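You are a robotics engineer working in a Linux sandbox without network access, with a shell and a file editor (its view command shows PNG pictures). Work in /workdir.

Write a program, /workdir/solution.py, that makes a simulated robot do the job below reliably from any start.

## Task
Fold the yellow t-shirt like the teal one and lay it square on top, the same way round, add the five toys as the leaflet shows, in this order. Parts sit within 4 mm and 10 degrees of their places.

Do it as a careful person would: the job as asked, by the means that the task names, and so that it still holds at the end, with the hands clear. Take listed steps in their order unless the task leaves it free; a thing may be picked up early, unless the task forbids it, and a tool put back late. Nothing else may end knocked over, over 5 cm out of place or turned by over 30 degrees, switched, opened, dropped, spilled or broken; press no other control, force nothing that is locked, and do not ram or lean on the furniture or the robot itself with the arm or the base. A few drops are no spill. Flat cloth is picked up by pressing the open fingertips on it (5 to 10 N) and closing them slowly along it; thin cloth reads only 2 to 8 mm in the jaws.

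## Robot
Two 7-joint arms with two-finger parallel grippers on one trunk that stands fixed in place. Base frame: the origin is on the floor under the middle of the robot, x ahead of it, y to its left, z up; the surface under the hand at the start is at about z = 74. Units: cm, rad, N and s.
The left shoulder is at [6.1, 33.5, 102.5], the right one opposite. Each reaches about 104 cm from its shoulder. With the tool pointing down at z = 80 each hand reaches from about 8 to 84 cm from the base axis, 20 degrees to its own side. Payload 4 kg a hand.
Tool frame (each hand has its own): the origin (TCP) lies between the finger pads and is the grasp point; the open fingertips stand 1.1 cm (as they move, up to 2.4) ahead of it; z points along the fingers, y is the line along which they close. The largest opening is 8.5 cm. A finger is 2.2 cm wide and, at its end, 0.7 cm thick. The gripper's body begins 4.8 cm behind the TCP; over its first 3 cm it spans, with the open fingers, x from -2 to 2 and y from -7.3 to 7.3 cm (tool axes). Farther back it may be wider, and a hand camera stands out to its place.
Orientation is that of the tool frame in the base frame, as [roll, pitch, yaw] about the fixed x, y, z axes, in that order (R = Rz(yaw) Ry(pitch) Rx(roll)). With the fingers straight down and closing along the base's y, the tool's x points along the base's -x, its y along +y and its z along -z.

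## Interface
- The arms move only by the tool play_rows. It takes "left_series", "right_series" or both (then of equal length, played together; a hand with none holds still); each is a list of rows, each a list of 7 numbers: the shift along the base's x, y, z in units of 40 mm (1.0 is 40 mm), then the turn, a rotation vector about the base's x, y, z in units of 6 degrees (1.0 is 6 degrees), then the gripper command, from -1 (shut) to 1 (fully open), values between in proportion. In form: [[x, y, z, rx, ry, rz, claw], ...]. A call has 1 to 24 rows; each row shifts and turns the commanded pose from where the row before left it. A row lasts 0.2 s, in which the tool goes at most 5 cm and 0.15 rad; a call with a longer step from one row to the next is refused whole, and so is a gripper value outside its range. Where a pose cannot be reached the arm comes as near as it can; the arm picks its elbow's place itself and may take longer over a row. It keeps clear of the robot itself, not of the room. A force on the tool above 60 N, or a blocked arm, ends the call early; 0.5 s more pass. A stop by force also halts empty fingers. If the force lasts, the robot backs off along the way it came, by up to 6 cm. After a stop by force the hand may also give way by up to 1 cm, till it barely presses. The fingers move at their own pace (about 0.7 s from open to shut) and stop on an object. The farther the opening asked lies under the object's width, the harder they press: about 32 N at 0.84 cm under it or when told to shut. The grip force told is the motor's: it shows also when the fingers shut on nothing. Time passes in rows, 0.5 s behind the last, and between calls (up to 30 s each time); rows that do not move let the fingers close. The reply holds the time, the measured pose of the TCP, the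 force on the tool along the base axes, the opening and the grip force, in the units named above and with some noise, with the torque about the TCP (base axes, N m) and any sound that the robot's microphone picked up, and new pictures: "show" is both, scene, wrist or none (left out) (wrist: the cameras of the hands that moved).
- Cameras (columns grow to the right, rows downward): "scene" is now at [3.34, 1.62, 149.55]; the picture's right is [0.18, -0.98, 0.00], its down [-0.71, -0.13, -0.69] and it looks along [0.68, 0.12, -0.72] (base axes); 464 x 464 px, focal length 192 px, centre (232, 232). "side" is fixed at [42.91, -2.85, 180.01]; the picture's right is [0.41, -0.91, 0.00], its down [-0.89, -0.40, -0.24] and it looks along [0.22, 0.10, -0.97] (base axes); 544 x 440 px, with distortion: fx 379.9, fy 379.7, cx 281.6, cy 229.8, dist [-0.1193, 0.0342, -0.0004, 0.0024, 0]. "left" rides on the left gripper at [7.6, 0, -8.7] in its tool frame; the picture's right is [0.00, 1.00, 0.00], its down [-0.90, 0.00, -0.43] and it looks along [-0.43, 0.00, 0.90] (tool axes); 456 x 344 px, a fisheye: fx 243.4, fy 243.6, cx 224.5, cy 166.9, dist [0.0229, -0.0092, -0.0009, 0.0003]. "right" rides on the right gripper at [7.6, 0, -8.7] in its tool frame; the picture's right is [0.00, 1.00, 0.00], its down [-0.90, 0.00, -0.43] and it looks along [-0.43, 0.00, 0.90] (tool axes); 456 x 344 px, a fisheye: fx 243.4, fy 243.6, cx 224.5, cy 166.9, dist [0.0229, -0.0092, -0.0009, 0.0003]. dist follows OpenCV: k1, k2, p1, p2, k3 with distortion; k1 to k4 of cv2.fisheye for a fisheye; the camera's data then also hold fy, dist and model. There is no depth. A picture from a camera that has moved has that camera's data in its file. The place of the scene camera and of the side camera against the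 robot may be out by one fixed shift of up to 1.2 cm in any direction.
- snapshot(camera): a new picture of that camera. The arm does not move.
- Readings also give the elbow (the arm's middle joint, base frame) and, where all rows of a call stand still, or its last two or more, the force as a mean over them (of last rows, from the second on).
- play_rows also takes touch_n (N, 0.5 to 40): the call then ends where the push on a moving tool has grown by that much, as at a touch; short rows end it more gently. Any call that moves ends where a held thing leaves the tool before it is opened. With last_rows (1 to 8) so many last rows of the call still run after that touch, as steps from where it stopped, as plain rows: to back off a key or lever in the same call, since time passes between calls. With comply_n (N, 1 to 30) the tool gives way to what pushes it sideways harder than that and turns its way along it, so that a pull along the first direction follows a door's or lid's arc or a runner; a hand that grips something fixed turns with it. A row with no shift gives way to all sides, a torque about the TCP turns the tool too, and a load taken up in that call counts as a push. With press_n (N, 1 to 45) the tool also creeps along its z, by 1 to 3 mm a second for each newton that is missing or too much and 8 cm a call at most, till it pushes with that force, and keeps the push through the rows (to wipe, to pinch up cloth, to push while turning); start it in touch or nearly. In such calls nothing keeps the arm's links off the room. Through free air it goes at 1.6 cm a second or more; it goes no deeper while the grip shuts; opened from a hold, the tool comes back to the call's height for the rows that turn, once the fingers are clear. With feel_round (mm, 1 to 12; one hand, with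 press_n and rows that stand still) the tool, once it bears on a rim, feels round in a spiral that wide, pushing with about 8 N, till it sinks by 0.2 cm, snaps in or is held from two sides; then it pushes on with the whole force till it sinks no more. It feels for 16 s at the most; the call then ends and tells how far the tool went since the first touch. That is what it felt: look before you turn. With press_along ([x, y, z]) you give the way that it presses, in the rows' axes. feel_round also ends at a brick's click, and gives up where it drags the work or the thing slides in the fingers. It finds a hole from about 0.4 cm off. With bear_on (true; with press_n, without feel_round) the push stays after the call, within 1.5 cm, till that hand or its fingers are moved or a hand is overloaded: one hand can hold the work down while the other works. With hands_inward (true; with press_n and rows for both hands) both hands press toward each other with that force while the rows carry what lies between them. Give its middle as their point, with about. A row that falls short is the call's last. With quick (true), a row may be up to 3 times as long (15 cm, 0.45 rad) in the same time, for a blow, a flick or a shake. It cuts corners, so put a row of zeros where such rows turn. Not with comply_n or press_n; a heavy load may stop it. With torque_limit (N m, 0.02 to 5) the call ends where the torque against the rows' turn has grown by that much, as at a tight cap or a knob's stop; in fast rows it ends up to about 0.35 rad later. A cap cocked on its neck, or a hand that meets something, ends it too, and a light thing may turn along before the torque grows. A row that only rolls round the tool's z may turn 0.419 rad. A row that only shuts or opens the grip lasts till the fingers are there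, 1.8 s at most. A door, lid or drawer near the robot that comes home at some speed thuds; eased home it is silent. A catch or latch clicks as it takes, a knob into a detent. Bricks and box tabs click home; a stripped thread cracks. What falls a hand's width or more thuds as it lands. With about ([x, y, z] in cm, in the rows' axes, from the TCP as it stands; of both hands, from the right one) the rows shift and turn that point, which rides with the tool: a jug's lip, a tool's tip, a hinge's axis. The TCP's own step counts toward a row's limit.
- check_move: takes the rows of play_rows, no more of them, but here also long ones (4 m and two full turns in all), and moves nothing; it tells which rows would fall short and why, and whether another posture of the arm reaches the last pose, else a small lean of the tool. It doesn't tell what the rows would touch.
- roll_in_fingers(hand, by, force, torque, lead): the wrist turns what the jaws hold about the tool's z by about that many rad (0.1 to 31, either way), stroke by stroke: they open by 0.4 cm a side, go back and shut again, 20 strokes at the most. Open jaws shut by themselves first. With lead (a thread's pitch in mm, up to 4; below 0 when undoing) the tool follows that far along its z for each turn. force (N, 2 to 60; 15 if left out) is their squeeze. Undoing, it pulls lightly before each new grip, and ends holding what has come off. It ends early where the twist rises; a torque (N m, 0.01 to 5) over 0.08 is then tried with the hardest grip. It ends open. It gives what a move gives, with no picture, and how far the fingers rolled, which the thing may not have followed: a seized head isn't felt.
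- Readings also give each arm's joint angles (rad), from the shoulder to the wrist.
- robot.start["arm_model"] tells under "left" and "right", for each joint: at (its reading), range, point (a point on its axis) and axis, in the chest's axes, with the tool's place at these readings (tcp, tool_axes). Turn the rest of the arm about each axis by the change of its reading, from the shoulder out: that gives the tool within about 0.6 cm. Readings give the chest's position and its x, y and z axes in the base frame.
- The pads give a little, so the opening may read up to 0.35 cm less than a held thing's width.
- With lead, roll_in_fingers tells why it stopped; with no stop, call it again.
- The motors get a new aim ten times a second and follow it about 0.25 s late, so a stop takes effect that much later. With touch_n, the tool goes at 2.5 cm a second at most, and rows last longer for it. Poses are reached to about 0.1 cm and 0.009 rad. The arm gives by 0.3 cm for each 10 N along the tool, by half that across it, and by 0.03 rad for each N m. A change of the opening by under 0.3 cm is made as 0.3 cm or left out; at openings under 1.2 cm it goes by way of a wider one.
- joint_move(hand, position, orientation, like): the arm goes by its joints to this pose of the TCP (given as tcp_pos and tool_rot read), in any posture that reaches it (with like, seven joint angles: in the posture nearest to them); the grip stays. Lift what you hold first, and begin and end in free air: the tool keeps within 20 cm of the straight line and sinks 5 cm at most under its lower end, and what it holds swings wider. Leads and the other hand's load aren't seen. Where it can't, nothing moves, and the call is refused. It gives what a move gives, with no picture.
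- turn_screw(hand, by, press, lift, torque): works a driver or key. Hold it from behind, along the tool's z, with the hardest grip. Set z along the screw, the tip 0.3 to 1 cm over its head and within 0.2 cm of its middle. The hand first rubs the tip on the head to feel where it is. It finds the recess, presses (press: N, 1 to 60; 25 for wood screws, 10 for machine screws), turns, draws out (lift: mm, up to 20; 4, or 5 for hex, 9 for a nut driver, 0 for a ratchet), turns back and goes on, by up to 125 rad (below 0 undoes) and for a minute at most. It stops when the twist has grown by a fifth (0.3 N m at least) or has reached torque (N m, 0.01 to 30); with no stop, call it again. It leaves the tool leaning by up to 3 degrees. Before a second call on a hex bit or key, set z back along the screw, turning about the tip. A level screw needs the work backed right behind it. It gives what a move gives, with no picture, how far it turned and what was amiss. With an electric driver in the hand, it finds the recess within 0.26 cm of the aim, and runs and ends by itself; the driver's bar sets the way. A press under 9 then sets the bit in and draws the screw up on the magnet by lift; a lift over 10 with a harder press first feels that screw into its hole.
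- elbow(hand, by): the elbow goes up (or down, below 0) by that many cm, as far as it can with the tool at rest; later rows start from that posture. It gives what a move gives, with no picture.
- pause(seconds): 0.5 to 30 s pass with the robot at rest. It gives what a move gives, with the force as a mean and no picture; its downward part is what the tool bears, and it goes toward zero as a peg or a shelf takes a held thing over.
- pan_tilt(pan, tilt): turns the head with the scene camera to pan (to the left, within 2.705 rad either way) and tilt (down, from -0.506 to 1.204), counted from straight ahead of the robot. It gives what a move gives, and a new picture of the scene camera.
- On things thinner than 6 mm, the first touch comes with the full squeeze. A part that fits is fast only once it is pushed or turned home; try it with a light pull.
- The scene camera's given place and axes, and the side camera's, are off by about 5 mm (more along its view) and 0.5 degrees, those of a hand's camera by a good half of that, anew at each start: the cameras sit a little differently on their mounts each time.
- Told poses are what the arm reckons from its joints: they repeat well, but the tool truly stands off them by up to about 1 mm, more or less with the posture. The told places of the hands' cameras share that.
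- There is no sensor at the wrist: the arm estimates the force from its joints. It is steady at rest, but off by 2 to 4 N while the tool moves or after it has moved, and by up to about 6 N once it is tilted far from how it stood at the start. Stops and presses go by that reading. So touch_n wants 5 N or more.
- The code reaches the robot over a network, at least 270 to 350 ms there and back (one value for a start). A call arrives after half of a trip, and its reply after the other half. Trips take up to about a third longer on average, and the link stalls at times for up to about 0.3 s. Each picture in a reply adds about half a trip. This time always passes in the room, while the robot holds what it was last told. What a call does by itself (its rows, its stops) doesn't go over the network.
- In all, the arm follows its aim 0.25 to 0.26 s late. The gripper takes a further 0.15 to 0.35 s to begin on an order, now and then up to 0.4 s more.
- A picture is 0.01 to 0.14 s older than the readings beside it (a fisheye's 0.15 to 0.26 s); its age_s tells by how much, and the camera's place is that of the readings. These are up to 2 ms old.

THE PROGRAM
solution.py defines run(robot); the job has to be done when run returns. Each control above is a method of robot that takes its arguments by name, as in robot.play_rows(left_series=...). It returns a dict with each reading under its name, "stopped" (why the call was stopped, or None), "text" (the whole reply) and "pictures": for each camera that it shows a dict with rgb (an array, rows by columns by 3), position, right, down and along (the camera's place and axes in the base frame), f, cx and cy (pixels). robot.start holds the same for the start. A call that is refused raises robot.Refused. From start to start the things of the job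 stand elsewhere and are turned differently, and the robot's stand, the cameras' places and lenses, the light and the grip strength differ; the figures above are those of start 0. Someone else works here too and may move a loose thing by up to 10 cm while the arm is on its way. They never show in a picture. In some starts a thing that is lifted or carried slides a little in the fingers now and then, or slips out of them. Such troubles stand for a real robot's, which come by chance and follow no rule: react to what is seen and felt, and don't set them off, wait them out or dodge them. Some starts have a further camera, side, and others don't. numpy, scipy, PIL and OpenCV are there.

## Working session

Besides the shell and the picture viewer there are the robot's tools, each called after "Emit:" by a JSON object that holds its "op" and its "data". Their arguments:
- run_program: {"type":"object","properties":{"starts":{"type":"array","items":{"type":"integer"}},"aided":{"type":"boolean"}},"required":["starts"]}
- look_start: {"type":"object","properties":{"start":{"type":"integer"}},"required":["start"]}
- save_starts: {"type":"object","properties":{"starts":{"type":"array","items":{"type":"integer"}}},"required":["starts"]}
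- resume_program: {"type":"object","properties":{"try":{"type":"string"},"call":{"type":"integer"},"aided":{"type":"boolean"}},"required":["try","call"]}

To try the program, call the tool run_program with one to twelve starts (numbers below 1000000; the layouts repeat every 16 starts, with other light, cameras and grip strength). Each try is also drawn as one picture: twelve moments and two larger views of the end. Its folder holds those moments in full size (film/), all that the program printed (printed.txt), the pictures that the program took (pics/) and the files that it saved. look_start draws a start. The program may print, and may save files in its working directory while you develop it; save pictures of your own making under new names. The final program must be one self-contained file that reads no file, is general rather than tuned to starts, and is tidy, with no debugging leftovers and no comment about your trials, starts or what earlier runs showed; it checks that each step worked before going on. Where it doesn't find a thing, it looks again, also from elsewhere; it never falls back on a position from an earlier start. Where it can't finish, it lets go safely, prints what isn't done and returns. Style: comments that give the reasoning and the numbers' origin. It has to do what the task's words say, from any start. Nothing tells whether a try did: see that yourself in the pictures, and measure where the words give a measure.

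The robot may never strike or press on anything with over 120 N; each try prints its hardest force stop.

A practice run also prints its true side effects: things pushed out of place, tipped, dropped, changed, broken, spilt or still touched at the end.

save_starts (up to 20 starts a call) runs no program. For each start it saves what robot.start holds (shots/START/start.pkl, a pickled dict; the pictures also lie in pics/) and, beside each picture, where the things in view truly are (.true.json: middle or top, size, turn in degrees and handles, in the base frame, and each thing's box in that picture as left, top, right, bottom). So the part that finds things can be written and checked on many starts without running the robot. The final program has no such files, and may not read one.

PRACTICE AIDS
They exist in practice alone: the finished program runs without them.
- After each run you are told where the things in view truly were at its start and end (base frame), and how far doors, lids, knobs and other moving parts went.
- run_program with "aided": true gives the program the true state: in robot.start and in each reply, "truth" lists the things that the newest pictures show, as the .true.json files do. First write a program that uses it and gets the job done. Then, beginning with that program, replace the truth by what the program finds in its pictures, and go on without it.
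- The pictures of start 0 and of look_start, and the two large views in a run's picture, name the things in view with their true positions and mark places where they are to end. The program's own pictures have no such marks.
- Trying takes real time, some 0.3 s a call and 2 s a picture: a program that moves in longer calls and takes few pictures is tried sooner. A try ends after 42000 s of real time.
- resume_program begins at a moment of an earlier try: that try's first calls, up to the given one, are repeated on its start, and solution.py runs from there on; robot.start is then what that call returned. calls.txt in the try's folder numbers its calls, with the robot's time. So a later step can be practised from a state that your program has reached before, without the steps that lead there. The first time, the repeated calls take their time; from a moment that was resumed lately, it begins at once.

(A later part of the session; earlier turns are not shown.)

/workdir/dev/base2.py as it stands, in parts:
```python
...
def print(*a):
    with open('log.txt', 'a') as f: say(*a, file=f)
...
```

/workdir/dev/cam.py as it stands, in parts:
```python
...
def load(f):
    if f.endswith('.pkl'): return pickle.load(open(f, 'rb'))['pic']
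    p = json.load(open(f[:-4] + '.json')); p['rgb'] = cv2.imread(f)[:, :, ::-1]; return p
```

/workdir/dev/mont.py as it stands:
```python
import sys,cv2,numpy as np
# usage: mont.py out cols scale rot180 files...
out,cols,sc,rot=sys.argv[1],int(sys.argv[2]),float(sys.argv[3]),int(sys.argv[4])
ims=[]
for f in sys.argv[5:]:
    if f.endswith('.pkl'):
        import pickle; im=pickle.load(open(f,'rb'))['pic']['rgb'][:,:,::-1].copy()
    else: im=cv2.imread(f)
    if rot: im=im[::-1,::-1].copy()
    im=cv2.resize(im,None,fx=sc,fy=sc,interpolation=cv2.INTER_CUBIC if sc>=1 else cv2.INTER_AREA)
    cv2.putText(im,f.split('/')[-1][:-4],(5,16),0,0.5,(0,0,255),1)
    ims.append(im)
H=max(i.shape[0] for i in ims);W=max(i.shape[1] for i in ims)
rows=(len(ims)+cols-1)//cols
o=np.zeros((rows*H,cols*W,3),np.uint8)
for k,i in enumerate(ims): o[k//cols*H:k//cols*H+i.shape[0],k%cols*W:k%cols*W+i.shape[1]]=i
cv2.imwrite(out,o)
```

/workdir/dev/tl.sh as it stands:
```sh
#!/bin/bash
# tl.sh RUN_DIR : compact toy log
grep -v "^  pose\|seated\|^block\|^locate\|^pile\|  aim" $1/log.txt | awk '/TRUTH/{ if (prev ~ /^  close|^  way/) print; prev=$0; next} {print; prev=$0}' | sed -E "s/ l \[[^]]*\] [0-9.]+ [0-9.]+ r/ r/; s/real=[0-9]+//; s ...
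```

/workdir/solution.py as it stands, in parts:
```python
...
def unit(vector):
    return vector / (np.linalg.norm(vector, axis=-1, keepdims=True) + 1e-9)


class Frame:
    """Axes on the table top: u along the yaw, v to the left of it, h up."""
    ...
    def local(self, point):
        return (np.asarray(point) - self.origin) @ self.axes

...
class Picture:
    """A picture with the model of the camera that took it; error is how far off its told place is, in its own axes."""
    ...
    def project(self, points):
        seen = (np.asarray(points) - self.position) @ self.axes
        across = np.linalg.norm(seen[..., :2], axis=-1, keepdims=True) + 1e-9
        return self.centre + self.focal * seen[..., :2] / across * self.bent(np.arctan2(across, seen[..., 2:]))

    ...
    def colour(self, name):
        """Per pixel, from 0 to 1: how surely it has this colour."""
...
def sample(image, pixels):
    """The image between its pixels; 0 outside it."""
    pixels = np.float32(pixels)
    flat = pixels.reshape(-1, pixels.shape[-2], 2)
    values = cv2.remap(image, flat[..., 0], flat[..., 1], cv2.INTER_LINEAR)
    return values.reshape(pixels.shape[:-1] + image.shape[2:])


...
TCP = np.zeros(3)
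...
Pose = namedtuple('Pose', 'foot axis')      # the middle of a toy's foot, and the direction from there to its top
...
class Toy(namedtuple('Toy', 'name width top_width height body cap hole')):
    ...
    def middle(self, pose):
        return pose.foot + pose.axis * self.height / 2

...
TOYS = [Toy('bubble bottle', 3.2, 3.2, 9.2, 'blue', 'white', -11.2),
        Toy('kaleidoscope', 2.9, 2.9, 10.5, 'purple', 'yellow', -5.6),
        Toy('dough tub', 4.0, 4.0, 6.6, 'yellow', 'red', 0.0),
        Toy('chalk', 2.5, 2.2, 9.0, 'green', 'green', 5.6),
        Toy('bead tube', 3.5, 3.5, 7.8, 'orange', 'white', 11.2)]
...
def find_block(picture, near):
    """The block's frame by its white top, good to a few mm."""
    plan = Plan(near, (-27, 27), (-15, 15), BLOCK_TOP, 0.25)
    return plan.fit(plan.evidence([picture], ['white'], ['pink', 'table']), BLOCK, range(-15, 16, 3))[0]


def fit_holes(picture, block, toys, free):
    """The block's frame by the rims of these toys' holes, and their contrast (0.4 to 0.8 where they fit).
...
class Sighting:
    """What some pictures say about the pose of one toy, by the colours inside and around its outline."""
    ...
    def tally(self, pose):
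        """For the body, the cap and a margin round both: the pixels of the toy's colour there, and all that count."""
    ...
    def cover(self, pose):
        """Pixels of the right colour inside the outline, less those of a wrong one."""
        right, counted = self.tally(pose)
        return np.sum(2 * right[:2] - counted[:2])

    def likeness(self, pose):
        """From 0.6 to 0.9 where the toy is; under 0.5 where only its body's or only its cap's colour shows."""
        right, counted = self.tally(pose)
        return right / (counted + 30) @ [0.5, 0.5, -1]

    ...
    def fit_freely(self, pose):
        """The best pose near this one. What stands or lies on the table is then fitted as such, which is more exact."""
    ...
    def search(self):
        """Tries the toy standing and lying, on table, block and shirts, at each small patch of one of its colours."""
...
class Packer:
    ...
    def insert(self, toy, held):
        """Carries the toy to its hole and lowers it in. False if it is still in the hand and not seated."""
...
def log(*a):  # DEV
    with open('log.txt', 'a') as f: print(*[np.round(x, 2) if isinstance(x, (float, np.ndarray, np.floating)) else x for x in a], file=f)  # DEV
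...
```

```bash
cd /workdir; for s in 4 12; do echo == $s; dev/tl.sh runs/015_start$s 300 | grep -v "^  way\|^calib"; done; echo == 6;  dev/tl.sh runs/015_start6 300 | grep -v "^  way\|^calib" | head -24; python3 - <<'E'
import pickle
d=pickle.load(open('shots/0/start.pkl','rb'))
for j in d['arm_model']['right']['joints']: print(j)
print({k:v for k,v in d['arm_model']['right'].items() if k!='joints'})
E
```

```text
== 4
  close bubble bottle [ 55.94 -39.65  78.6 ] [0. 0. 1.] 0.76
   TRUTH  bubble bottle {[55.7, -39.6, 78.6], 'yaw': -25.0, 'tilt': 0, [74.0, 83.2]}
  grasp [ 55.94 -39.65  81.7 ] [180. -15.   0.] 0.0
  grip t=68.9  r [ 55.9 -39.7  81.9] 3.14 8.0
  SABOTAGE topple
  close bubble bottle [ 55.83 -31.73  78.6 ] [-0.14  0.87  0.47] 0.4
   TRUTH  bubble bottle {[58.6, -35.8, 75.6], 'yaw': 88.0, 'tilt': 90, [73.7, 77.5]}
  close bubble bottle [ 55.9  -31.77  78.8 ] [-0.15  0.87  0.47] 0.39
   TRUTH  bubble bottle {[58.6, -35.8, 75.6], 'yaw': 88.0, 'tilt': 90, [73.7, 77.5]}
  close bubble bottle [ 55.89 -31.72  78.57] [-0.16  0.87  0.46] 0.39
   TRUTH  bubble bottle {[58.6, -35.8, 75.6], 'yaw': 88.0, 'tilt': 90, [73.7, 77.5]}
  close bubble bottle [ 55.84 -31.71  78.6 ] [-0.15  0.87  0.47] 0.4
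   TRUTH  bubble bottle {[58.6, -35.8, 75.6], 'yaw': 88.0, 'tilt': 90, [73.7, 77.5]}
  close bubble bottle [ 55.9  -31.71  78.72] [-0.17  0.87  0.46] 0.4
   TRUTH  bubble bottle {[58.6, -35.8, 75.6], 'yaw': 88.0, 'tilt': 90, [73.7, 77.5]}
  close bubble bottle [ 55.91 -31.73  78.82] [-0.15  0.87  0.48] 0.39
   TRUTH  bubble bottle {[58.6, -35.8, 75.6], 'yaw': 88.0, 'tilt': 90, [73.7, 77.5]}
  close bubble bottle [ 55.88 -31.76  78.73] [-0.15  0.87  0.48] 0.39
   TRUTH  bubble bottle {[58.6, -35.8, 75.6], 'yaw': 88.0, 'tilt': 90, [73.7, 77.5]}
  close bubble bottle [ 58.92 -35.85  75.6 ] [ 1.   -0.05  0.  ] 0.45
   TRUTH  bubble bottle {[58.6, -35.8, 75.6], 'yaw': 88.0, 'tilt': 90, [73.7, 77.5]}
  grasp [ 62.56 -36.02  76.78] [180.    25.    -2.63] 0.46
  grip t=274.6  r [ 62.5 -36.   76.7] 3.14 7.4
  stood t=282.4  r [ 66.3 -37.9  82.5] 3.14 7.7
  close bubble bottle [ 67.6 -38.1  78.6] [0. 0. 1.] 0.73
   TRUTH  bubble bottle {[67.3, -38.0, 78.6], 'yaw': 170.0, 'tilt': 0, [74.0, 83.2]}
  grasp [ 67.6 -38.1  81.7] [180. -15.   0.] 0.0
  grip t=313.5  r [ 67.6 -38.2  81.7] 3.14 7.6
   TRUTH  bubble bottle {[43.6, -17.8, 83.8], 'yaw': 170.0, 'tilt': 0, [79.2, 88.4]}
  in 0.20 t=321.7  r [ 43.9 -17.8  82.1] 3.14 7.5
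  close kaleidoscope [ 64.29 -25.67  79.25] [0. 0. 1.] 0.86
   TRUTH  kaleidoscope {[64.1, -25.6, 79.2], 'yaw': 54.0, 'tilt': 0, [74.0, 84.5]}
  grasp [ 64.29 -25.67  83.  ] [180. -15.   0.] 0.0
  grip t=350.1  r [ 64.3 -25.7  82.9] 2.88 19.4
   TRUTH  kaleidoscope {[49.4, -17.8, 84.4], 'yaw': 54.0, 'tilt': 1, [79.2, 89.7]}
  in 0.18 t=356.9  r [ 49.6 -17.7  83.3] 2.88 18.7
  close dough tub [ 46.21 -35.23  77.3 ] [0. 0. 1.] 0.77
   TRUTH  dough tub {[46.0, -35.2, 77.3], 'yaw': 38.0, 'tilt': 0, [74.0, 80.6]}
  grasp [ 46.21 -35.23  79.9 ] [180. -15.   0.] 0.0
  grip t=387.5  r [ 46.2 -35.3  79.9] 4.0 18.8
   TRUTH  dough tub {[55.1, -17.8, 82.5], 'yaw': 39.0, 'tilt': 1, [79.1, 85.8]}
  in 0.21 t=394.4  r [ 55.2 -17.8  80.4] 4.0 19.8
  close chalk [ 71.01 -31.13  78.5 ] [0. 0. 1.] 0.84
   TRUTH  sidewalk chalk {[70.8, -31.2, 78.5], 'yaw': 23.0, 'tilt': 0, [74.0, 83.0]}
  grasp [ 71.01 -31.13  81.5 ] [-180.  -15.   60.] 1.15
  grip t=423.0  r [ 71.  -31.1  81.5] 2.37 18.5
  SABOTAGE topple
  short ['right hand out of reach, approached as far as the arm can: row 2 (row 2: joint 4 at its end (1 is at the shoulder); short by 2.6 cm and 0.0 rad)'] [{'right': array([ 70.8, -31.1,  89. ])}, {'right': array([ 52.7, -38.4,  95.1])}]
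failed t=435.6  r [ 70.6 -31.1  86.4] 4.48 0.0
== 12
  close bubble bottle [ 36.76 -30.47  78.6 ] [0. 0. 1.] 0.77
   TRUTH  bubble bottle {[36.9, -30.4, 78.6], 'yaw': 52.0, 'tilt': 0, [74.0, 83.2]}
  grasp [ 36.76 -30.47  81.7 ] [180. -15.   0.] 0.0
  grip t=69.0  r [ 36.8 -30.5  81.6] 3.12 12.1
  SABOTAGE miss
   TRUTH  bubble bottle {[39.0, -18.2, 83.8], 'yaw': 52.0, 'tilt': 0, [79.2, 88.4]}
  in 2.73 t=74.6  r [ 38.9 -18.3  84.6] 3.12 11.5
  stopped stopped in row 2 (right hand): it sank and bears again, or is held from two sides; the commanded pose is now the measured one
  in 0.01 t=83.6  r [ 39.2 -18.2  81.9] 3.12 12.1
  close kaleidoscope [ 43.48 -30.74  79.25] [0. 0. 1.] 0.84
   TRUTH  kaleidoscope {[43.7, -30.7, 79.2], 'yaw': -13.0, 'tilt': 0, [74.0, 84.5]}
  grasp [ 43.48 -30.74  83.  ] [180. -15.   0.] 0.0
  grip t=114.7  r [ 43.5 -30.8  83. ] 2.88 20.2
  SABOTAGE miss
   TRUTH  kaleidoscope {[45.0, -18.3, 84.4], 'yaw': -11.0, 'tilt': 1, [79.2, 89.7]}
  in 2.73 t=120.3  r [ 44.7 -18.3  85.9] 2.88 20.0
  stopped stopped in row 2 (right hand): it sank and bears again, or is held from two sides; the commanded pose is now the measured one
  in 0.13 t=125.7  r [ 44.6 -18.1  83.3] 2.88 19.5
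  close dough tub [ 62.98 -26.27  77.3 ] [0. 0. 1.] 0.75
   TRUTH  dough tub {[63.3, -26.4, 77.3], 'yaw': -156.0, 'tilt': 0, [74.0, 80.6]}
  grasp [ 62.98 -26.27  79.9 ] [180. -15.   0.] 0.0
  grip t=156.8  r [ 63.  -26.2  79.9] 3.95 20.1
  SABOTAGE miss
   TRUTH  dough tub {[50.7, -18.3, 82.5], 'yaw': -155.0, 'tilt': 0, [79.2, 85.8]}
  in 2.80 t=162.7  r [ 50.4 -18.2  82.9] 3.95 20.0
  stopped stopped in row 2 (right hand): it sank and bears again, or is held from two sides; the commanded pose is now the measured one
  in 1.14 t=181.4  r [ 50.2 -18.9  81.2] 3.95 20.1
  close dough tub [ 50.52 -18.49  77.12] [-0.84  0.16 -0.52] 0.65
   TRUTH  dough tub {[51.0, -18.8, 78.7], 'yaw': -146.0, 'tilt': 42, [74.4, 82.9]}
  grasp [ 47.51 -17.9   76.06] [-180.    -71.26  -10.99] 17.61
  short ['right hand out of reach, approached as far as the arm can: row 3 (row 3: joint 4 at its end (1 is at the shoulder); short by 1.7 cm and 0.122 rad)'] [{'right': array([ 47.5, -17.9,  89. ])}, {'right': array([ 49. , -39.3,  95.1])}]
failed t=216.5  r [ 47.4 -18.   89.1] 6.88 0.1
== 6
  close bubble bottle [ 69.41 -32.22  78.6 ] [0. 0. 1.] 0.71
   TRUTH  bubble bottle {[69.4, -32.5, 78.6], 'yaw': -29.0, 'tilt': 0, [74.0, 83.2]}
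  grasp [ 69.41 -32.22  81.7 ] [180. -15.   0.] 0.0
  grip t=67.7  r [ 69.5 -32.3  81.7] 3.14 11.9
   TRUTH  bubble bottle {[48.7, -22.6, 83.8], 'yaw': -29.0, 'tilt': 1, [79.2, 88.4]}
  in 0.20 t=75.3  r [ 48.8 -22.6  82.1] 3.14 12.5
  close kaleidoscope [ 53.8  -35.81  79.25] [0. 0. 1.] 0.83
   TRUTH  kaleidoscope {[54.0, -36.0, 79.2], 'yaw': 122.0, 'tilt': 0, [74.0, 84.5]}
  grasp [ 53.8  -35.81  83.  ] [180. -15.   0.] 0.0
  grip t=103.5  r [ 53.9 -35.8  83. ] 2.9 18.5
  SABOTAGE rim
  close kaleidoscope [ 54.52 -29.8   77.6 ] [ 0.03 -1.   -0.09] 0.62
   TRUTH  kaleidoscope {[54.6, -29.7, 77.5], 'yaw': -139.0, 'tilt': 116, [73.4, 81.6]}
  grasp [ 54.65 -34.26  78.51] [180.    30.26 -88.24] 0.0
  grip t=146.3  r [ 54.7 -34.2  78.4] 2.57 18.3
  close kaleidoscope [ 54.54 -29.79  77.73] [ 0.02 -0.99 -0.11] 0.63
   TRUTH  kaleidoscope {[54.6, -29.7, 77.5], 'yaw': -139.0, 'tilt': 116, [73.4, 81.6]}
  grasp [ 54.65 -34.27  78.57] [180.    31.18 -88.6 ] 0.0
  grip t=194.7  r [ 54.7 -34.4  78.5] 2.41 0.1
  close kaleidoscope [ 54.52 -29.85  77.48] [ 0.04 -1.   -0.07] 0.59
   TRUTH  kaleidoscope {[54.6, -29.7, 77.5], 'yaw': -139.0, 'tilt': 116, [73.4, 81.6]}
  grasp [ 54.69 -34.29  78.48] [180.    28.99 -87.86] 0.0
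  grip t=234.2  r [ 54.8 -34.2  78.5] 2.48 1.3
  close kaleidoscope [ 54.58 -29.85  77.63] [ 0.04 -1.   -0.08] 0.61Traceback (most recent call last):
  File "<stdin>", line 3, in <module>
KeyError: 'joints'
```

```bash
cd /workdir; f(){ ls runs/015_start$1/s*_look_right.pkl | sed -n "$2p"; }; python3 dev/mont.py /tmp/m.png 3 1.15 0 $(f 9 7) $(f 9 8) $(f 9 9) $(f 6 10) $(f 6 11) $(f 6 12) $(f 15 13) $(f 15 14) $(f 15 15)
```

```text
(no output)
```

View /tmp/m.png

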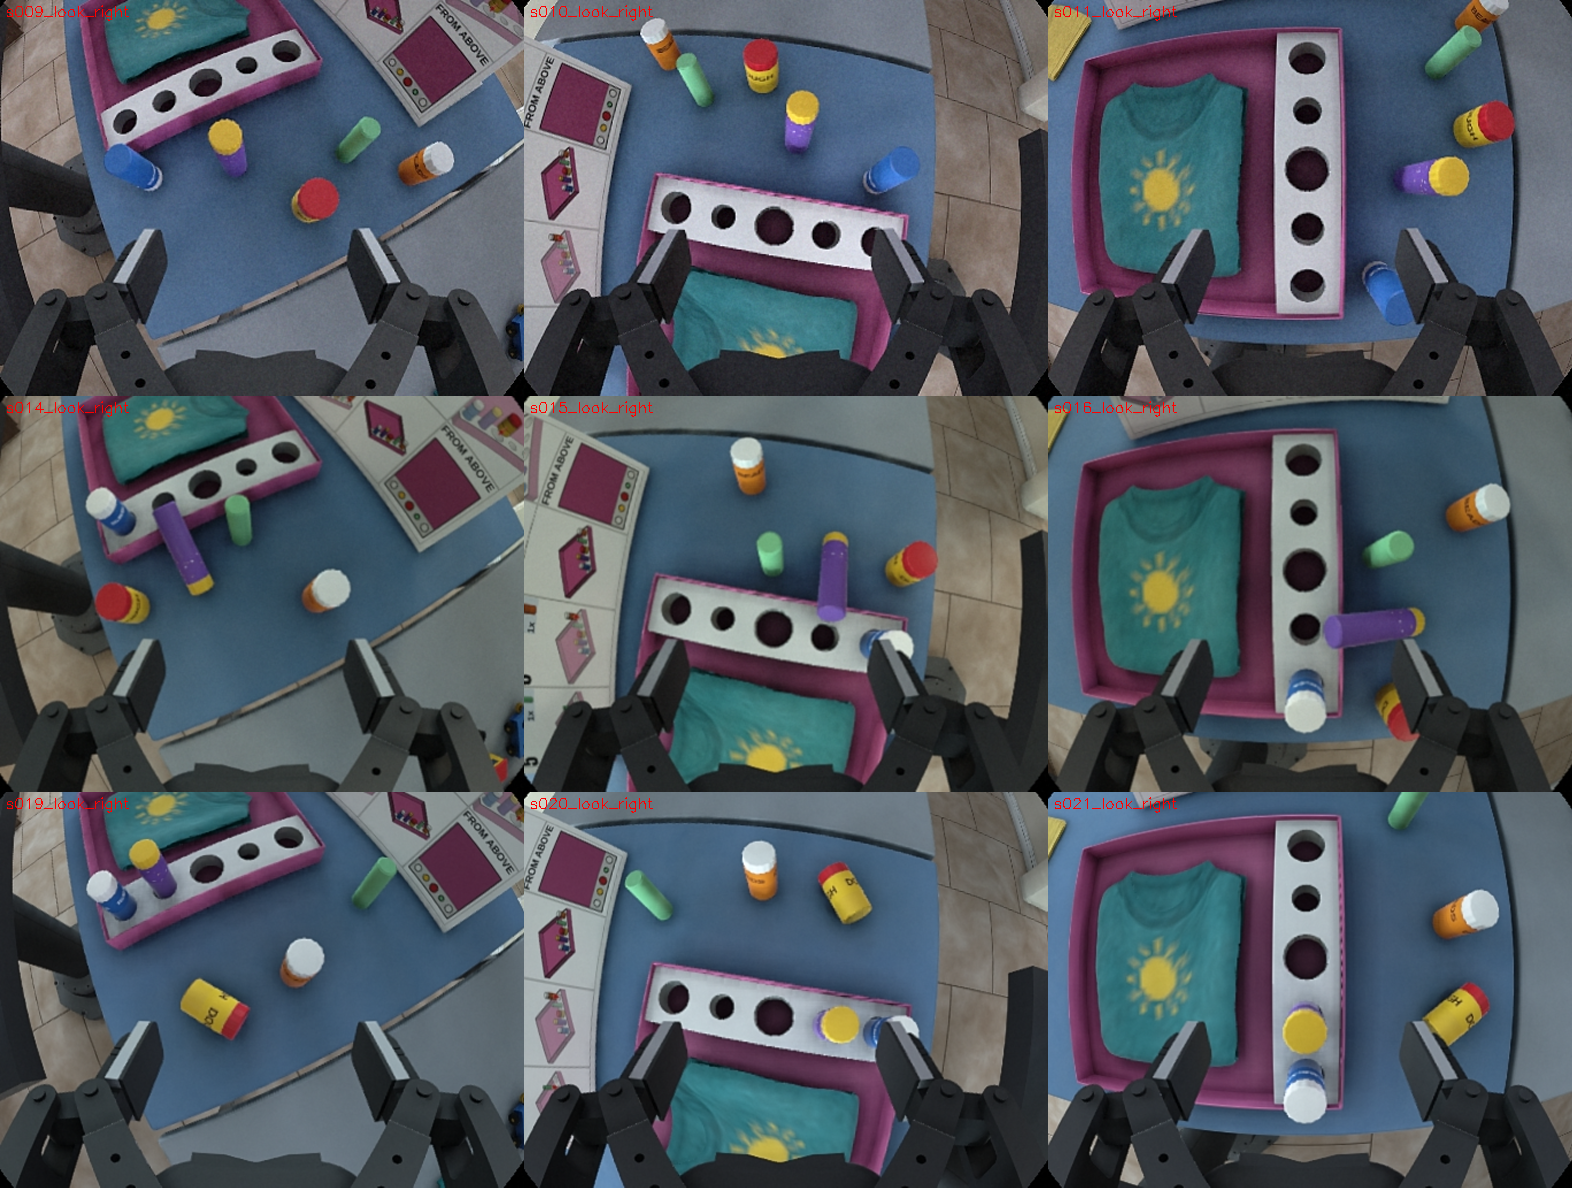

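```bash
cd /workdir; cat > /tmp/v4.py <<'E'
import sys,pickle,glob,numpy as np,re,cv2
sys.path.insert(0,'/workdir')
import solution as S
fs=sorted(glob.glob('runs/015_start4/s*_look_right.pkl'))[6:11]
rows=[]
for f in fs[:2]+fs[3:5]:
    p=S.Picture(pickle.load(open(f,'rb'))['pic'])
    m=np.dstack([p.colour('blue'),p.colour('white'),p.colour('white')])
    rows.append(np.vstack([p.rgb[...,::-1],m]))
cv2.imwrite('/tmp/m.png',np.uint8(np.hstack(rows)*255))
import pickle
d=pickle.load(open('shots/0/start.pkl','rb')); print(d['arm_model']['right'])
# aim errors
names={t.name:t for t in S.TOYS}; names['sidewalk chalk']=names['chalk']
for run in sorted(glob.glob('runs/015_start*')):
    out=[]
    for f in sorted(glob.glob(run+'/s*_above_right.pkl')):
        d=pickle.load(open(f,'rb')); T={t['name']:t for t in d['truth']}
        if 'gift tray' not in T: continue
        tr=T['gift tray']; b=S.Frame(tr['centre'],tr['yaw']+90)
        c=[t for n,t in T.items() if n in names and t['foot_top_z'][0]>78]
        if c: e=b.local(c[0]['centre'])[:2]-[names[c[0]['name']].hole,-12.2]; out.append(f"{c[0]['name'][:2]}({e[0]:.1f},{e[1]:.1f},t{c[0]['tilt']})")
    print(run[-7:],*out)
E
python3 /tmp/v4.py
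```

```text
{'at': [-0.92468, 0.63792, -1.61617, 1.60326, 0.63774, 1.5708, 2.43997], 'range': [[-3.05433, 3.05433], [-2.19911, 2.19911], [-3.05433, 3.05433], [0.03491, 2.53073], [-3.05433, 3.05433], [-2.04204, 2.04204], [-3.05433, 3.05433]], 'point': [[6.0, -33.0, -12.84], [5.57, -33.32, 0.0], [12.6, -43.71, 16.9], [19.82, -53.32, 34.18], [35.4, -39.47, 34.58], [43.48, -32.62, 34.59], [43.49, -32.61, 17.85]], 'axis': [[0.0, 0.0, 1.0], [0.7985, 0.6021, 0.0], [-0.3585, 0.4755, -0.8034], [-0.5194, 0.6135, 0.5949], [-0.7637, -0.6456, -0.0009], [-0.6456, 0.7637, -0.0006], [-0.0011, -0.0001, 1.0]], 'slides': [False, False, False, False, False, False, False], 'tcp': [43.5, -32.61, 3.64], 'tool_axes': [[-1.0, -0.0001, -0.0011], [-0.0001, 1.0, 0.0001], [0.0011, 0.0001, -1.0]]}
_start0 bu(-0.0,0.0,t0) ka(-0.0,0.1,t0) do(0.1,0.0,t1) si(-0.0,0.1,t0) be(0.1,0.1,t0)
_start1 bu(-0.0,-0.1,t0) ka(-0.1,-0.0,t1) do(-0.0,-0.1,t0) si(-0.2,-0.2,t1) be(-0.1,-0.2,t1)
start10 bu(-0.0,-0.4,t1) ka(-0.0,-0.5,t0) do(-0.2,-0.4,t0) si(-0.1,-0.3,t1) be(-0.1,-0.4,t0)
start12 bu(0.2,-0.5,t0) ka(0.3,-0.4,t1) do(0.3,-0.4,t0)
start13 bu(-0.1,0.1,t0) ka(0.1,0.0,t1) do(-0.2,0.0,t0)
start14 bu(-0.0,-0.1,t0) ka(0.1,-0.1,t1) do(0.1,-0.1,t0) si(0.1,-0.1,t0) be(0.1,-0.2,t0)
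start15 bu(-0.0,-0.1,t0) ka(0.2,-0.1,t1)
_start3 bu(-0.1,-0.1,t1) ka(-0.0,-0.1,t1) do(0.1,-0.2,t0) si(0.0,-0.1,t1) be(0.1,-0.3,t0)
_start4 bu(-0.2,-0.1,t0) ka(-0.0,-0.1,t1) do(0.1,-0.1,t1)
_start5 bu(-0.0,0.0,t0)
_start6 bu(-0.1,0.1,t1)
_start9
```

View /tmp/m.png

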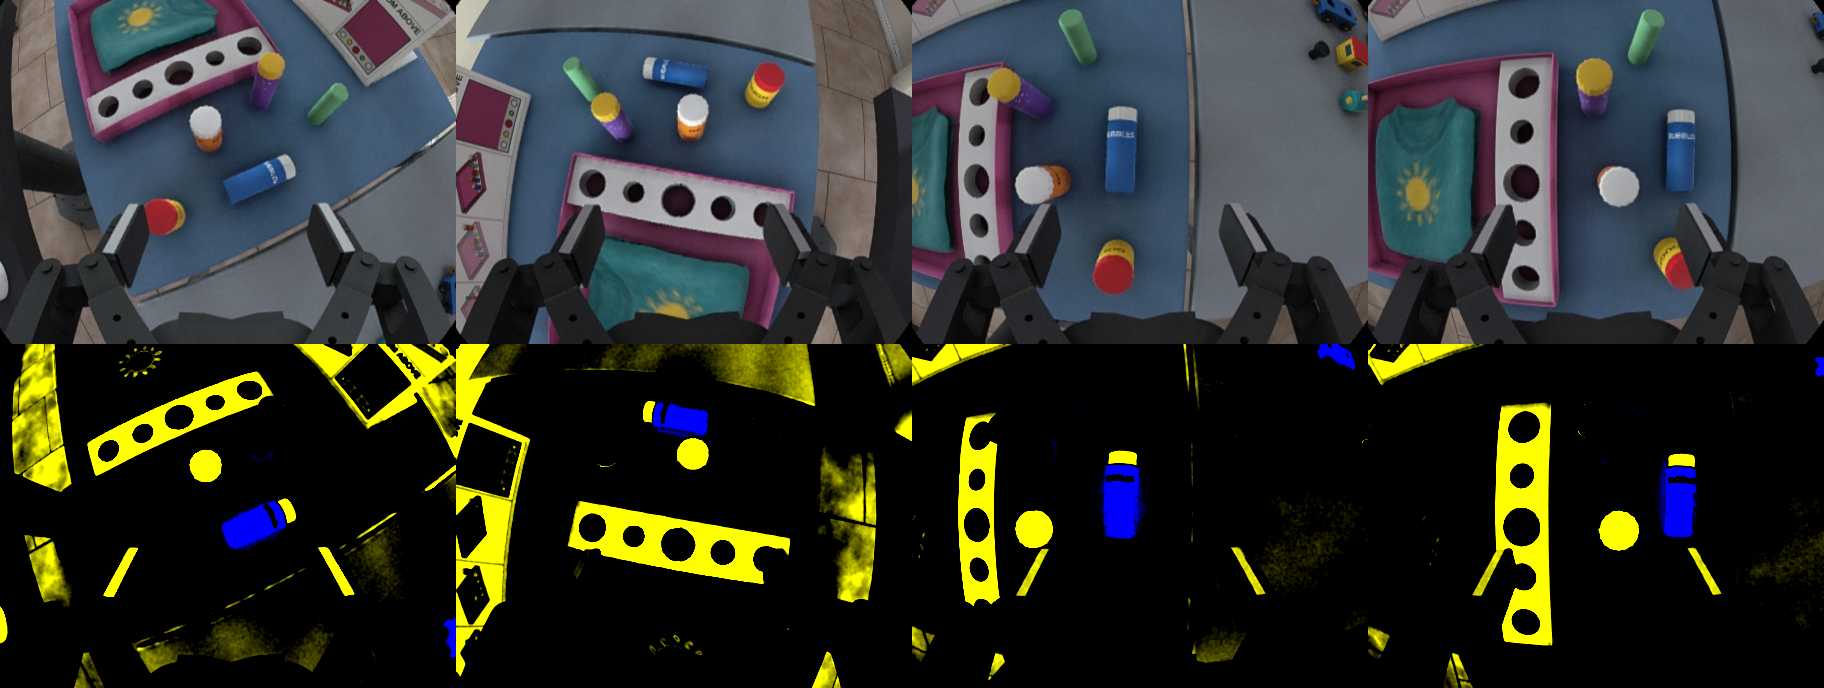

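```bash
cd /workdir; grep -E -A1 "^calib" runs/015_start10/log.txt; grep -E "^block|close|  aim" runs/015_start10/log.txt;  grep -A1 "close" runs/015_start10/log.txt | grep TRUTH | cut -c1-90; cat > /tmp/cap.py <<'E'
import sys,pickle,glob,numpy as np,re,cv2
sys.path.insert(0,'/workdir')
import solution as S
names={t.name:t for t in S.TOYS}; names['sidewalk chalk']=names['chalk']
prof={}
hs=np.arange(-0.5,11.5,0.1)
for run in sorted(glob.glob('runs/015_start*')):
    L=open(run+'/log.txt').read()
    err=np.array(re.search(r'calibrate \[(.*?)\]',L).group(1).split(),float)
    for f in sorted(glob.glob(run+'/s*_look_right.pkl'))[:3]:
        d=pickle.load(open(f,'rb')); p=S.Picture(d['pic'],err)
        for t in d['truth']:
            if t['name'] in names:
                toy=names[t['name']]; c=np.array(t['centre']); v=S.unit((p.position-c)*[1,1,0])
                if np.linalg.norm((p.position-c)[:2])<14: continue
                pts=np.append(c[:2],74)+v*toy.width/2+hs[:,None]*S.UP
                px=p.project(pts)
                if px.min()<5 or px[:,0].max()>450 or px[:,1].max()>200: continue
                b,k=S.sample(p.colour(toy.body),px),S.sample(p.colour(toy.cap),px)
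                if (b>.5).any() and (k>.5).any(): prof.setdefault(toy.name,[]).append((toy.height-hs[b>.5].max(),toy.height-hs[(k>.5)&(hs>3)].min(initial=20),hs[b>.5].min()))
for k,v in prof.items(): print(k,len(v),np.round(np.median(v,axis=0),2),np.round(np.percentile(v,[20,80],axis=0),1).T.tolist())
E
python3 /tmp/cap.py
```

```text
calibrate [-0.18 -0.24  0.03] [0.81 0.7  0.78] [ 54.97 -23.07  74.    54.97 -23.08  73.99  54.96 -23.07  74.02] [0.01, 0.28, 0.16]
   TRUTH  gift tray {'centre': [55.0, -10.5, 75.8], 'yaw': -90.0, 'tilt': 0, 'foot_top_z': [74.0, 77.6]}
block [ 54.92 -23.11  74.  ] 0.05 0.77
  close bubble bottle [ 43.86 -44.2   78.6 ] [0. 0. 1.] 0.73
  aim [ 43.77 -23.13  87.03] [ 43.82 -23.1   86.94]
block [ 54.94 -23.16  74.  ] 0.22 0.76
  close kaleidoscope [ 59.71 -39.47  79.25] [0. 0. 1.] 0.86
  aim [ 49.38 -23.18  88.28] [ 49.33 -23.21  88.33]
block [ 54.96 -23.29  74.  ] 0.22 0.75
  close dough tub [ 69.01 -39.72  77.3 ] [0. 0. 1.] 0.76
  aim [ 54.91 -23.29  85.09] [ 54.82 -23.3   85.07]
block [ 54.45 -23.56  74.  ] -0.89 0.82
  close chalk [ 49.08 -33.51  78.5 ] [0. 0. 1.] 0.89
  aim [ 59.99 -23.65  86.71] [ 60.06 -23.69  86.7 ]
block [ 54.42 -23.62  74.  ] -0.89 0.78
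  close bead tube [ 54.99 -31.84  77.9 ] [0. 0. 1.] 0.73
  aim [ 65.6  -23.79  85.59] [ 65.65 -23.76  85.51]
block [ 54.42 -23.73  74.  ] -0.89 0.22
block [ 54.42 -23.73  74.  ] -0.89 0.22
   TRUTH  bubble bottle {'centre': [43.9, -43.9, 78.6], 'yaw': 7.0, 'tilt': 0, 'foot_top_z
   TRUTH  kaleidoscope {'centre': [59.9, -39.1, 79.2], 'yaw': -76.0, 'tilt': 0, 'foot_top_
   TRUTH  dough tub {'centre': [69.2, -39.3, 77.3], 'yaw': -31.0, 'tilt': 0, 'foot_top_z':
   TRUTH  sidewalk chalk {'centre': [49.1, -33.2, 78.5], 'yaw': -129.0, 'tilt': 0, 'foot_t
   TRUTH  bead tube {'centre': [55.1, -31.6, 77.9], 'yaw': -43.0, 'tilt': 0, 'foot_top_z':
kaleidoscope 16 [1.7 1.3 0.4] [[1.5, 1.9], [1.1, 1.4], [0.3, 0.7]]
dough tub 19 [1.5 1.1 0.1] [[1.4, 1.8], [0.8, 1.2], [-0.1, 0.3]]
bead tube 17 [1.7 1.3 0.4] [[1.6, 1.9], [1.1, 1.4], [0.1, 0.5]]
chalk 13 [-2.2  5.9  0.3] [[-2.4, -2.0], [5.9, 5.9], [0.1, 0.8]]
bubble bottle 16 [ 1.65  1.2  -0.25] [[1.6, 1.9], [1.0, 1.4], [-0.5, -0.0]]
```

```bash
cd /workdir; cat > /tmp/t10.py <<'E'
import sys,pickle,glob,numpy as np,re,cv2
sys.path.insert(0,'/workdir')
import solution as S
for f in sorted(glob.glob('runs/015_start10/s*.pkl'))[6:24]:
    d=pickle.load(open(f,'rb')); T={t['name']:t for t in d['truth']}
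    print(f[-22:],np.round(d['pic']['position'],2),[(n[:3],T[n]['centre'],T[n]['yaw']) for n in ('gift tray','bubble bottle','kaleidoscope') if n in T])
# per view raw block fits vs truth for all starts
for run in sorted(glob.glob('runs/015_start*'))+sorted(glob.glob('runs/014_start*')):
    out=[]
    for f in sorted(glob.glob(run+'/s*_look_right.pkl'))[:3]:
        d=pickle.load(open(f,'rb')); p=S.Picture(d['pic']); tr=[t for t in d['truth'] if t['name']=='gift tray'][0]
        b=S.Frame(np.array(tr['centre'])+[0,-12.25,0]); g,c=S.fit_holes(p,S.find_block(p,b),S.TOYS,4)
        e=g.origin-b.origin; out.append(np.round(np.append(e@p.axes,g.yaw),2))
    print(run[5:].ljust(12),*out)
E
python3 /tmp/t10.py
```

```text
10/s007_look_right.pkl [ 53.24 -23.23 102.93] [('gif', [55.0, -10.5, 75.8], -90.0), ('bub', [43.9, -43.9, 78.6], 7.0), ('kal', [59.9, -39.1, 79.2], -76.0)]
0/s008_hover_right.pkl [ 49.11 -44.3   99.36] [('gif', [55.0, -10.5, 75.8], -90.0), ('bub', [43.9, -43.9, 78.6], 7.0), ('kal', [59.9, -39.1, 79.2], -76.0)]
0/s009_above_right.pkl [ 49.01 -23.31  97.25] [('gif', [55.0, -10.5, 75.8], -90.0), ('bub', [43.8, -23.1, 83.8], 7.0), ('kal', [59.9, -39.1, 79.2], -76.0)]
10/s010_look_right.pkl [ 52.95 -42.81 106.51] [('gif', [55.0, -10.5, 75.8], -90.0), ('bub', [43.7, -23.0, 79.0], 7.0), ('kal', [59.9, -39.1, 79.2], -76.0)]
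10/s011_look_right.pkl [ 54.05 -22.32 106.52] [('gif', [55.0, -10.5, 75.8], -90.0), ('bub', [43.7, -23.0, 79.0], 7.0), ('kal', [59.9, -39.1, 79.2], -76.0)]
10/s012_look_right.pkl [ 53.34 -23.29 102.92] [('gif', [55.0, -10.5, 75.8], -90.0), ('bub', [43.7, -23.0, 79.0], 7.0), ('kal', [59.9, -39.1, 79.2], -76.0)]
0/s013_hover_right.pkl [ 64.97 -39.56  99.34] [('gif', [55.0, -10.5, 75.8], -90.0), ('bub', [43.7, -23.0, 79.0], 7.0), ('kal', [59.9, -39.1, 79.2], -76.0)]
0/s014_above_right.pkl [ 54.49 -23.41  98.61] [('gif', [55.0, -10.5, 75.8], -90.0), ('bub', [43.7, -23.0, 79.0], 7.0), ('kal', [49.4, -23.2, 84.5], -76.0)]
10/s015_look_right.pkl [ 52.97 -42.71 106.5 ] [('gif', [55.0, -10.7, 75.8], -90.0), ('bub', [43.8, -23.2, 79.0], 7.0), ('kal', [49.4, -23.1, 79.6], -76.0)]
10/s016_look_right.pkl [ 54.18 -22.49 106.46] [('gif', [55.0, -10.7, 75.8], -90.0), ('bub', [43.8, -23.2, 79.0], 7.0), ('kal', [49.4, -23.1, 79.6], -76.0)]
10/s017_look_right.pkl [ 53.46 -23.37 103.06] [('gif', [55.0, -10.7, 75.8], -90.0), ('bub', [43.8, -23.2, 79.0], 7.0), ('kal', [49.4, -23.1, 79.6], -76.0)]
0/s018_hover_right.pkl [ 72.84 -43.44  99.23] [('gif', [55.0, -10.7, 75.8], -90.0), ('bub', [43.8, -23.2, 79.0], 7.0), ('kal', [49.4, -23.1, 79.6], -76.0)]
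0/s019_above_right.pkl [ 59.96 -23.48  95.37] [('gif', [55.0, -10.7, 75.8], -90.0), ('bub', [43.8, -23.2, 79.0], 7.0), ('kal', [49.4, -23.1, 79.6], -76.0)]
10/s020_look_right.pkl [ 52.89 -42.42 105.9 ] [('gif', [54.8, -11.0, 75.8], -91.0), ('bub', [43.2, -23.1, 79.0], 5.0), ('kal', [48.9, -23.2, 79.6], -78.0)]
10/s021_look_right.pkl [ 54.18 -22.51 106.47] [('gif', [54.8, -11.0, 75.8], -91.0), ('bub', [43.2, -23.1, 79.0], 5.0), ('kal', [48.9, -23.2, 79.6], -78.0)]
10/s022_look_right.pkl [ 53.44 -23.49 103.08] [('gif', [54.8, -11.0, 75.8], -91.0), ('bub', [43.2, -23.1, 79.0], 5.0), ('kal', [48.9, -23.2, 79.6], -78.0)]
0/s023_hover_right.pkl [ 54.26 -33.56  99.27] [('gif', [54.8, -11.0, 75.8], -91.0), ('bub', [43.2, -23.1, 79.0], 5.0), ('kal', [48.9, -23.2, 79.6], -78.0)]
0/s024_above_right.pkl [ 65.25 -23.82  96.99] [('gif', [54.8, -11.0, 75.8], -91.0), ('bub', [43.2, -23.1, 79.0], 5.0), ('kal', [48.9, -23.2, 79.6], -78.0)]
015_start0   [-0.09 -0.42 -0.03 -0.03] [-0.42 -0.14 -0.09 -0.11] [-0.32 -0.41 -0.13 -0.14]
015_start1   [ 0.06  0.2  -0.42 -0.13] [-0.28  0.13 -0.46  0.06] [-0.08  0.04 -0.54 -0.09]
015_start10  [-0.07  0.06 -0.02  0.05] [-0.09 -0.55  0.1   0.29] [ 0.14 -0.2   0.    0.13]
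015_start12  [-0.35  0.14 -0.32  0.42] [ 0.1   0.   -0.33  0.46] [-0.09  0.18 -0.33  0.33]
015_start13  [-0.26 -0.05  0.13 -0.08] [ 0.04 -0.04  0.12 -0.03] [-0.09  0.07  0.1  -0.24]
015_start14  [ 0.46 -0.33 -0.5   0.39] [ 0.12 -0.36 -0.45  0.08] [ 0.3  -0.47 -0.53  0.15]
015_start15  [-0.14 -0.32 -0.53  0.16] [ 0.18 -0.43 -0.44 -0.08] [ 0.01 -0.24 -0.46  0.02]
015_start3   [-0.16  0.05  0.26 -0.23] [-0.42 -0.18  0.35 -0.05] [-0.14 -0.09  0.3  -0.2 ]
015_start4   [0.4  0.08 0.12 0.25] [ 0.07 -0.05  0.03  0.19] [ 0.17 -0.12  0.02  0.13]
015_start5   [ 0.2  -0.09 -0.09 -0.05] [-0.04 -0.09 -0.25  0.1 ] [ 0.12 -0.13 -0.16 -0.01]
015_start6   [-0.31  0.34  0.21  0.15] [-0.13  0.55  0.27  0.24] [-0.33  0.49  0.19  0.22]
015_start9   [ 0.16 -0.29  0.2   0.22] [-0.18 -0.34  0.13  0.17] [-0.   -0.48  0.09  0.07]
014_start0   [-0.13 -0.44  0.02 -0.03] [-0.46 -0.2  -0.08 -0.08] [-0.36 -0.42 -0.14 -0.14]
014_start1   [ 0.09  0.21 -0.45 -0.05] [-0.26  0.14 -0.46  0.07] [-0.06  0.07 -0.51 -0.06]
014_start11  [ 0.15 -0.02 -0.02 -0.05] [ 0.23 -0.23  0.03 -0.01] [ 0.32 -0.04  0.02 -0.18]
014_start12  [-0.35  0.17 -0.37  0.36] [ 0.07  0.03 -0.34  0.42] [-0.12  0.23 -0.32  0.42]
014_start13  [-0.28 -0.06  0.15 -0.15] [ 0.04 -0.05  0.11  0.06] [-0.07  0.09  0.1  -0.14]
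014_start14  [ 0.42 -0.32 -0.47  0.34] [ 0.14 -0.39 -0.43  0.14] [ 0.17 -0.46 -0.51  0.2 ]
014_start15  [-0.14 -0.34 -0.52  0.22] [ 0.17 -0.42 -0.46 -0.04] [ 0.02 -0.25 -0.5   0.01]
014_start3   [-0.18  0.08  0.26 -0.26] [-0.41 -0.18  0.3  -0.1 ] [-0.11 -0.09  0.34 -0.26]
014_start5   [ 0.21 -0.07 -0.17 -0.04] [-0.02 -0.08 -0.18  0.05] [ 0.12 -0.14 -0.19  0.02]
014_start6   [-0.32  0.32  0.18  0.28] [-0.16  0.51  0.22  0.17] [-0.34  0.51  0.18  0.14]
014_start7   [ 0.26  0.1  -0.15 -0.1 ] [ 0.09 -0.28 -0.23 -0.25] [ 0.32 -0.1  -0.26 -0.32]
014_start8   [-0.2  -0.09 -0.   -0.13] [-0.1   0.09 -0.13  0.07] [-0.18  0.03 -0.1  -0.16]
```

```bash
cd /workdir; cat > /tmp/t11.py <<'E'
import sys,pickle,glob,numpy as np,re
from scipy.spatial.transform import Rotation as R
np.set_printoptions(suppress=True,precision=2,linewidth=200)
for s in (0,1,3,4,5,6,9,10,12,13,14,15):
    d=pickle.load(open(f'shots/{s}/start.pkl','rb')); out=[]
    for h in ('right','left'):
        T=R.from_euler('xyz',d[h+'_tool_rot']).as_matrix(); p=d['pictures'][h]
        out.append(np.array(p['position'])-d[h+'_tcp_pos']-T@[7.6,0,-8.7])
    L=open(f'runs/015_start{s}/log.txt').read()
    aim=re.search(r'aim \[(.*?)\] \[(.*?)\]',L); cal=re.search(r'calibrate \[(.*?)\] \[.*?\] \[(.*?)\]',L)
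    pl=np.array(cal.group(2).split(),float).reshape(3,3).mean(axis=0)
    tr=np.array(eval(re.search(r"gift tray \{'centre': (\[.*?\])",L).group(1)))
    o=None
    if aim:
        f=sorted(glob.glob(f'runs/015_start{s}/s*_above_right.pkl'))[0]; p=pickle.load(open(f,'rb'))['pic']
        o=np.array(p['position'])-np.array(aim.group(2).split(),float)-[5.09,0,10.37]
    print(s,'h180',out[0],'left',out[1],'h0',o,'block off',(pl-tr-[0,-12.2,0])[:2])
E
python3 /tmp/t11.py
```

```text
0 h180 [ 0.1   0.09 -0.09] left [-0.1  -0.06 -0.01] h0 [ 0.17  0.18 -0.06] block off [0.19 0.08]
1 h180 [ 0.08 -0.07 -0.05] left [-0.09  0.01 -0.02] h0 [ 0.17 -0.06 -0.06] block off [ 0.18 -0.1 ]
3 h180 [ 0.01 -0.14 -0.06] left [-0.06  0.06  0.01] h0 [ 0.15 -0.27 -0.08] block off [ 0.11 -0.2 ]
4 h180 [ 0.09 -0.05 -0.06] left [-0.09  0.03 -0.03] h0 [ 0.17 -0.03 -0.06] block off [ 0.17 -0.1 ]
5 h180 [ 0.07  0.05 -0.04] left [-0.11 -0.03 -0.05] h0 [ 0.22  0.11 -0.06] block off [ 0.12 -0.06]
6 h180 [-0.2   0.1  -0.08] left [ 0.02 -0.04  0.  ] h0 [-0.07  0.1  -0.06] block off [-0.07  0.08]
9 h180 [ 0.13  0.04 -0.08] left [-0.12 -0.03 -0.02] h0 None block off [ 0.18 -0.08]
10 h180 [ 0.04 -0.18 -0.06] left [-0.09  0.08  0.02] h0 [ 0.1  -0.21 -0.06] block off [-0.03 -0.37]
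12 h180 [-0.23 -0.02 -0.08] left [ 0.02 -0.02  0.01] h0 [-0.04  0.06  0.02] block off [-0.23 -0.1 ]
13 h180 [-0.18  0.07 -0.08] left [ 0.03  0.01 -0.03] h0 [-0.16  0.01 -0.04] block off [-0.16 -0.04]
14 h180 [ 0.11 -0.06 -0.05] left [-0.07  0.03  0.01] h0 [ 0.18 -0.1  -0.09] block off [ 0.17 -0.09]
15 h180 [-0.15 -0.05 -0.03] left [0.05 0.01 0.02] h0 [-0.04  0.   -0.06] block off [-0.18 -0.08]
```

```bash
cd /workdir
cat > /tmp/t12.py <<'E'
import sys,pickle,glob,numpy as np,re,time
sys.path.insert(0,'/workdir')
import solution as S
np.set_printoptions(suppress=True,precision=2,linewidth=200)
def load(run,k,n=3):
    L=open(run+'/log.txt').read(); err=np.array(re.search(r'calibrate \[(.*?)\]',L).group(1).split(),float)
    return [S.Picture(pickle.load(open(f,'rb'))['pic'],err) for f in sorted(glob.glob(run+'/s*_look_right.pkl'))[k:k+n]]
def show(s,p,tag):
    r,c=s.tally(p); print(tag,s.toy.middle(p),p.axis,r/(c+30),c,round(float(s.likeness(p)),2),round(float(s.cover(p))))
toy=S.TOYS[0]
for k,n in ((6,3),(9,2)):
    s=S.Sighting(toy,load('runs/015_start4',k,n))
    p=S.Pose(np.array([58.8-4.6,-35.8,75.6]),np.array([1.,0,0])); show(s,p,'true'); show(s,s.fit_freely(p),'true fit')
    q=s.search()
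    if q: show(s,q,'search')
toy=S.TOYS[1]
for k,n in ((9,3),(12,2)):
    s=S.Sighting(toy,load('runs/015_start6',k,n))
    ax=np.array([0,-0.9,-0.438]); p=S.Pose(np.array([54.6,-29.7,77.5])-5.25*ax,ax); show(s,p,'true'); show(s,s.fit_freely(p),'true fit')
    q=s.search()
    if q: show(s,q,'search'); show(s,s.fit_freely(q),'again'); show(s,s.fit_freely(s.fit_freely(q)),'again')
toy=S.TOYS[0]
for k,n in ((6,3),):
    s=S.Sighting(toy,load('runs/015_start9',k,n))
    p=S.Pose(np.array([48.8,-30,83.2]),-S.UP); show(s,s.fit_freely(s.fit_freely(p)),'true fit')
    q=s.search()
    if q: show(s,q,'search')
E
python3 /tmp/t12.py
```

```text
true [ 58.8 -35.8  75.6] [1. 0. 0.] [0.87 0.52 0.22] [4101.18 1194.59 2324.67] 0.48 3186
true fit [ 59.05 -35.82  75.44] [0.97 0.04 0.22] [0.89 0.63 0.25] [4217.27 1007.79 2384.16] 0.51 3659
search [ 55.85 -31.57  78.64] [-0.13  0.86  0.49] [0.6  0.96 0.26] [2939.34 2303.53 2768.64] 0.52 2766
true [ 58.8 -35.8  75.6] [1. 0. 0.] [0.88 0.58 0.31] [3910.21 1041.08 1553.12] 0.42 3194
true fit [ 58.98 -35.74  75.6 ] [ 1.   -0.04  0.  ] [0.89 0.58 0.33] [3879.73 1056.21 1566.57] 0.41 3319
true [ 54.6 -29.7  77.5] [ 0.   -0.9  -0.44] [0.94 0.34 0.05] [4920.44 1393.96 2478.91] 0.59 3987
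true fit [ 54.66 -29.98  78.01] [ 0.06 -0.98 -0.2 ] [0.93 0.35 0.04] [5462.57 1378.64 2653.49] 0.6 4392
search [ 54.61 -29.99  77.75] [ 0.06 -0.98 -0.18] [0.94 0.35 0.05] [5391.09 1359.08 2677.44] 0.59 4406
again [ 54.58 -30.    77.56] [ 0.06 -0.99 -0.15] [0.94 0.35 0.07] [5344.66 1349.68 2690.48] 0.58 4405
again [ 54.56 -30.    77.4 ] [ 0.07 -0.99 -0.11] [0.94 0.36 0.08] [5303.2  1346.27 2698.77] 0.57 4396
true [ 54.6 -29.7  77.5] [ 0.   -0.9  -0.44] [0.95 0.39 0.11] [4594.39 1212.69 1406.53] 0.56 3963
true fit [ 54.53 -29.84  77.75] [ 0.03 -1.   -0.1 ] [0.95 0.43 0.07] [5089.8  1095.97 1483.51] 0.62 4543
search [ 54.53 -29.82  77.73] [ 0.03 -0.99 -0.1 ] [0.95 0.44 0.07] [5076.16 1094.61 1473.55] 0.62 4545
again [ 54.51 -29.84  77.54] [ 0.03 -1.   -0.08] [0.96 0.44 0.1 ] [5015.11 1080.17 1497.85] 0.6 4536
again [ 54.49 -29.82  77.26] [ 0.04 -1.   -0.06] [0.96 0.45 0.14] [4908.4  1061.93 1532.65] 0.57 4508
true fit [ 49.6  -30.11  77.49] [ 0.26  0.12 -0.96] [0.86 0.01 0.09] [3456.61 1572.28 2418.53] 0.34 1021
```

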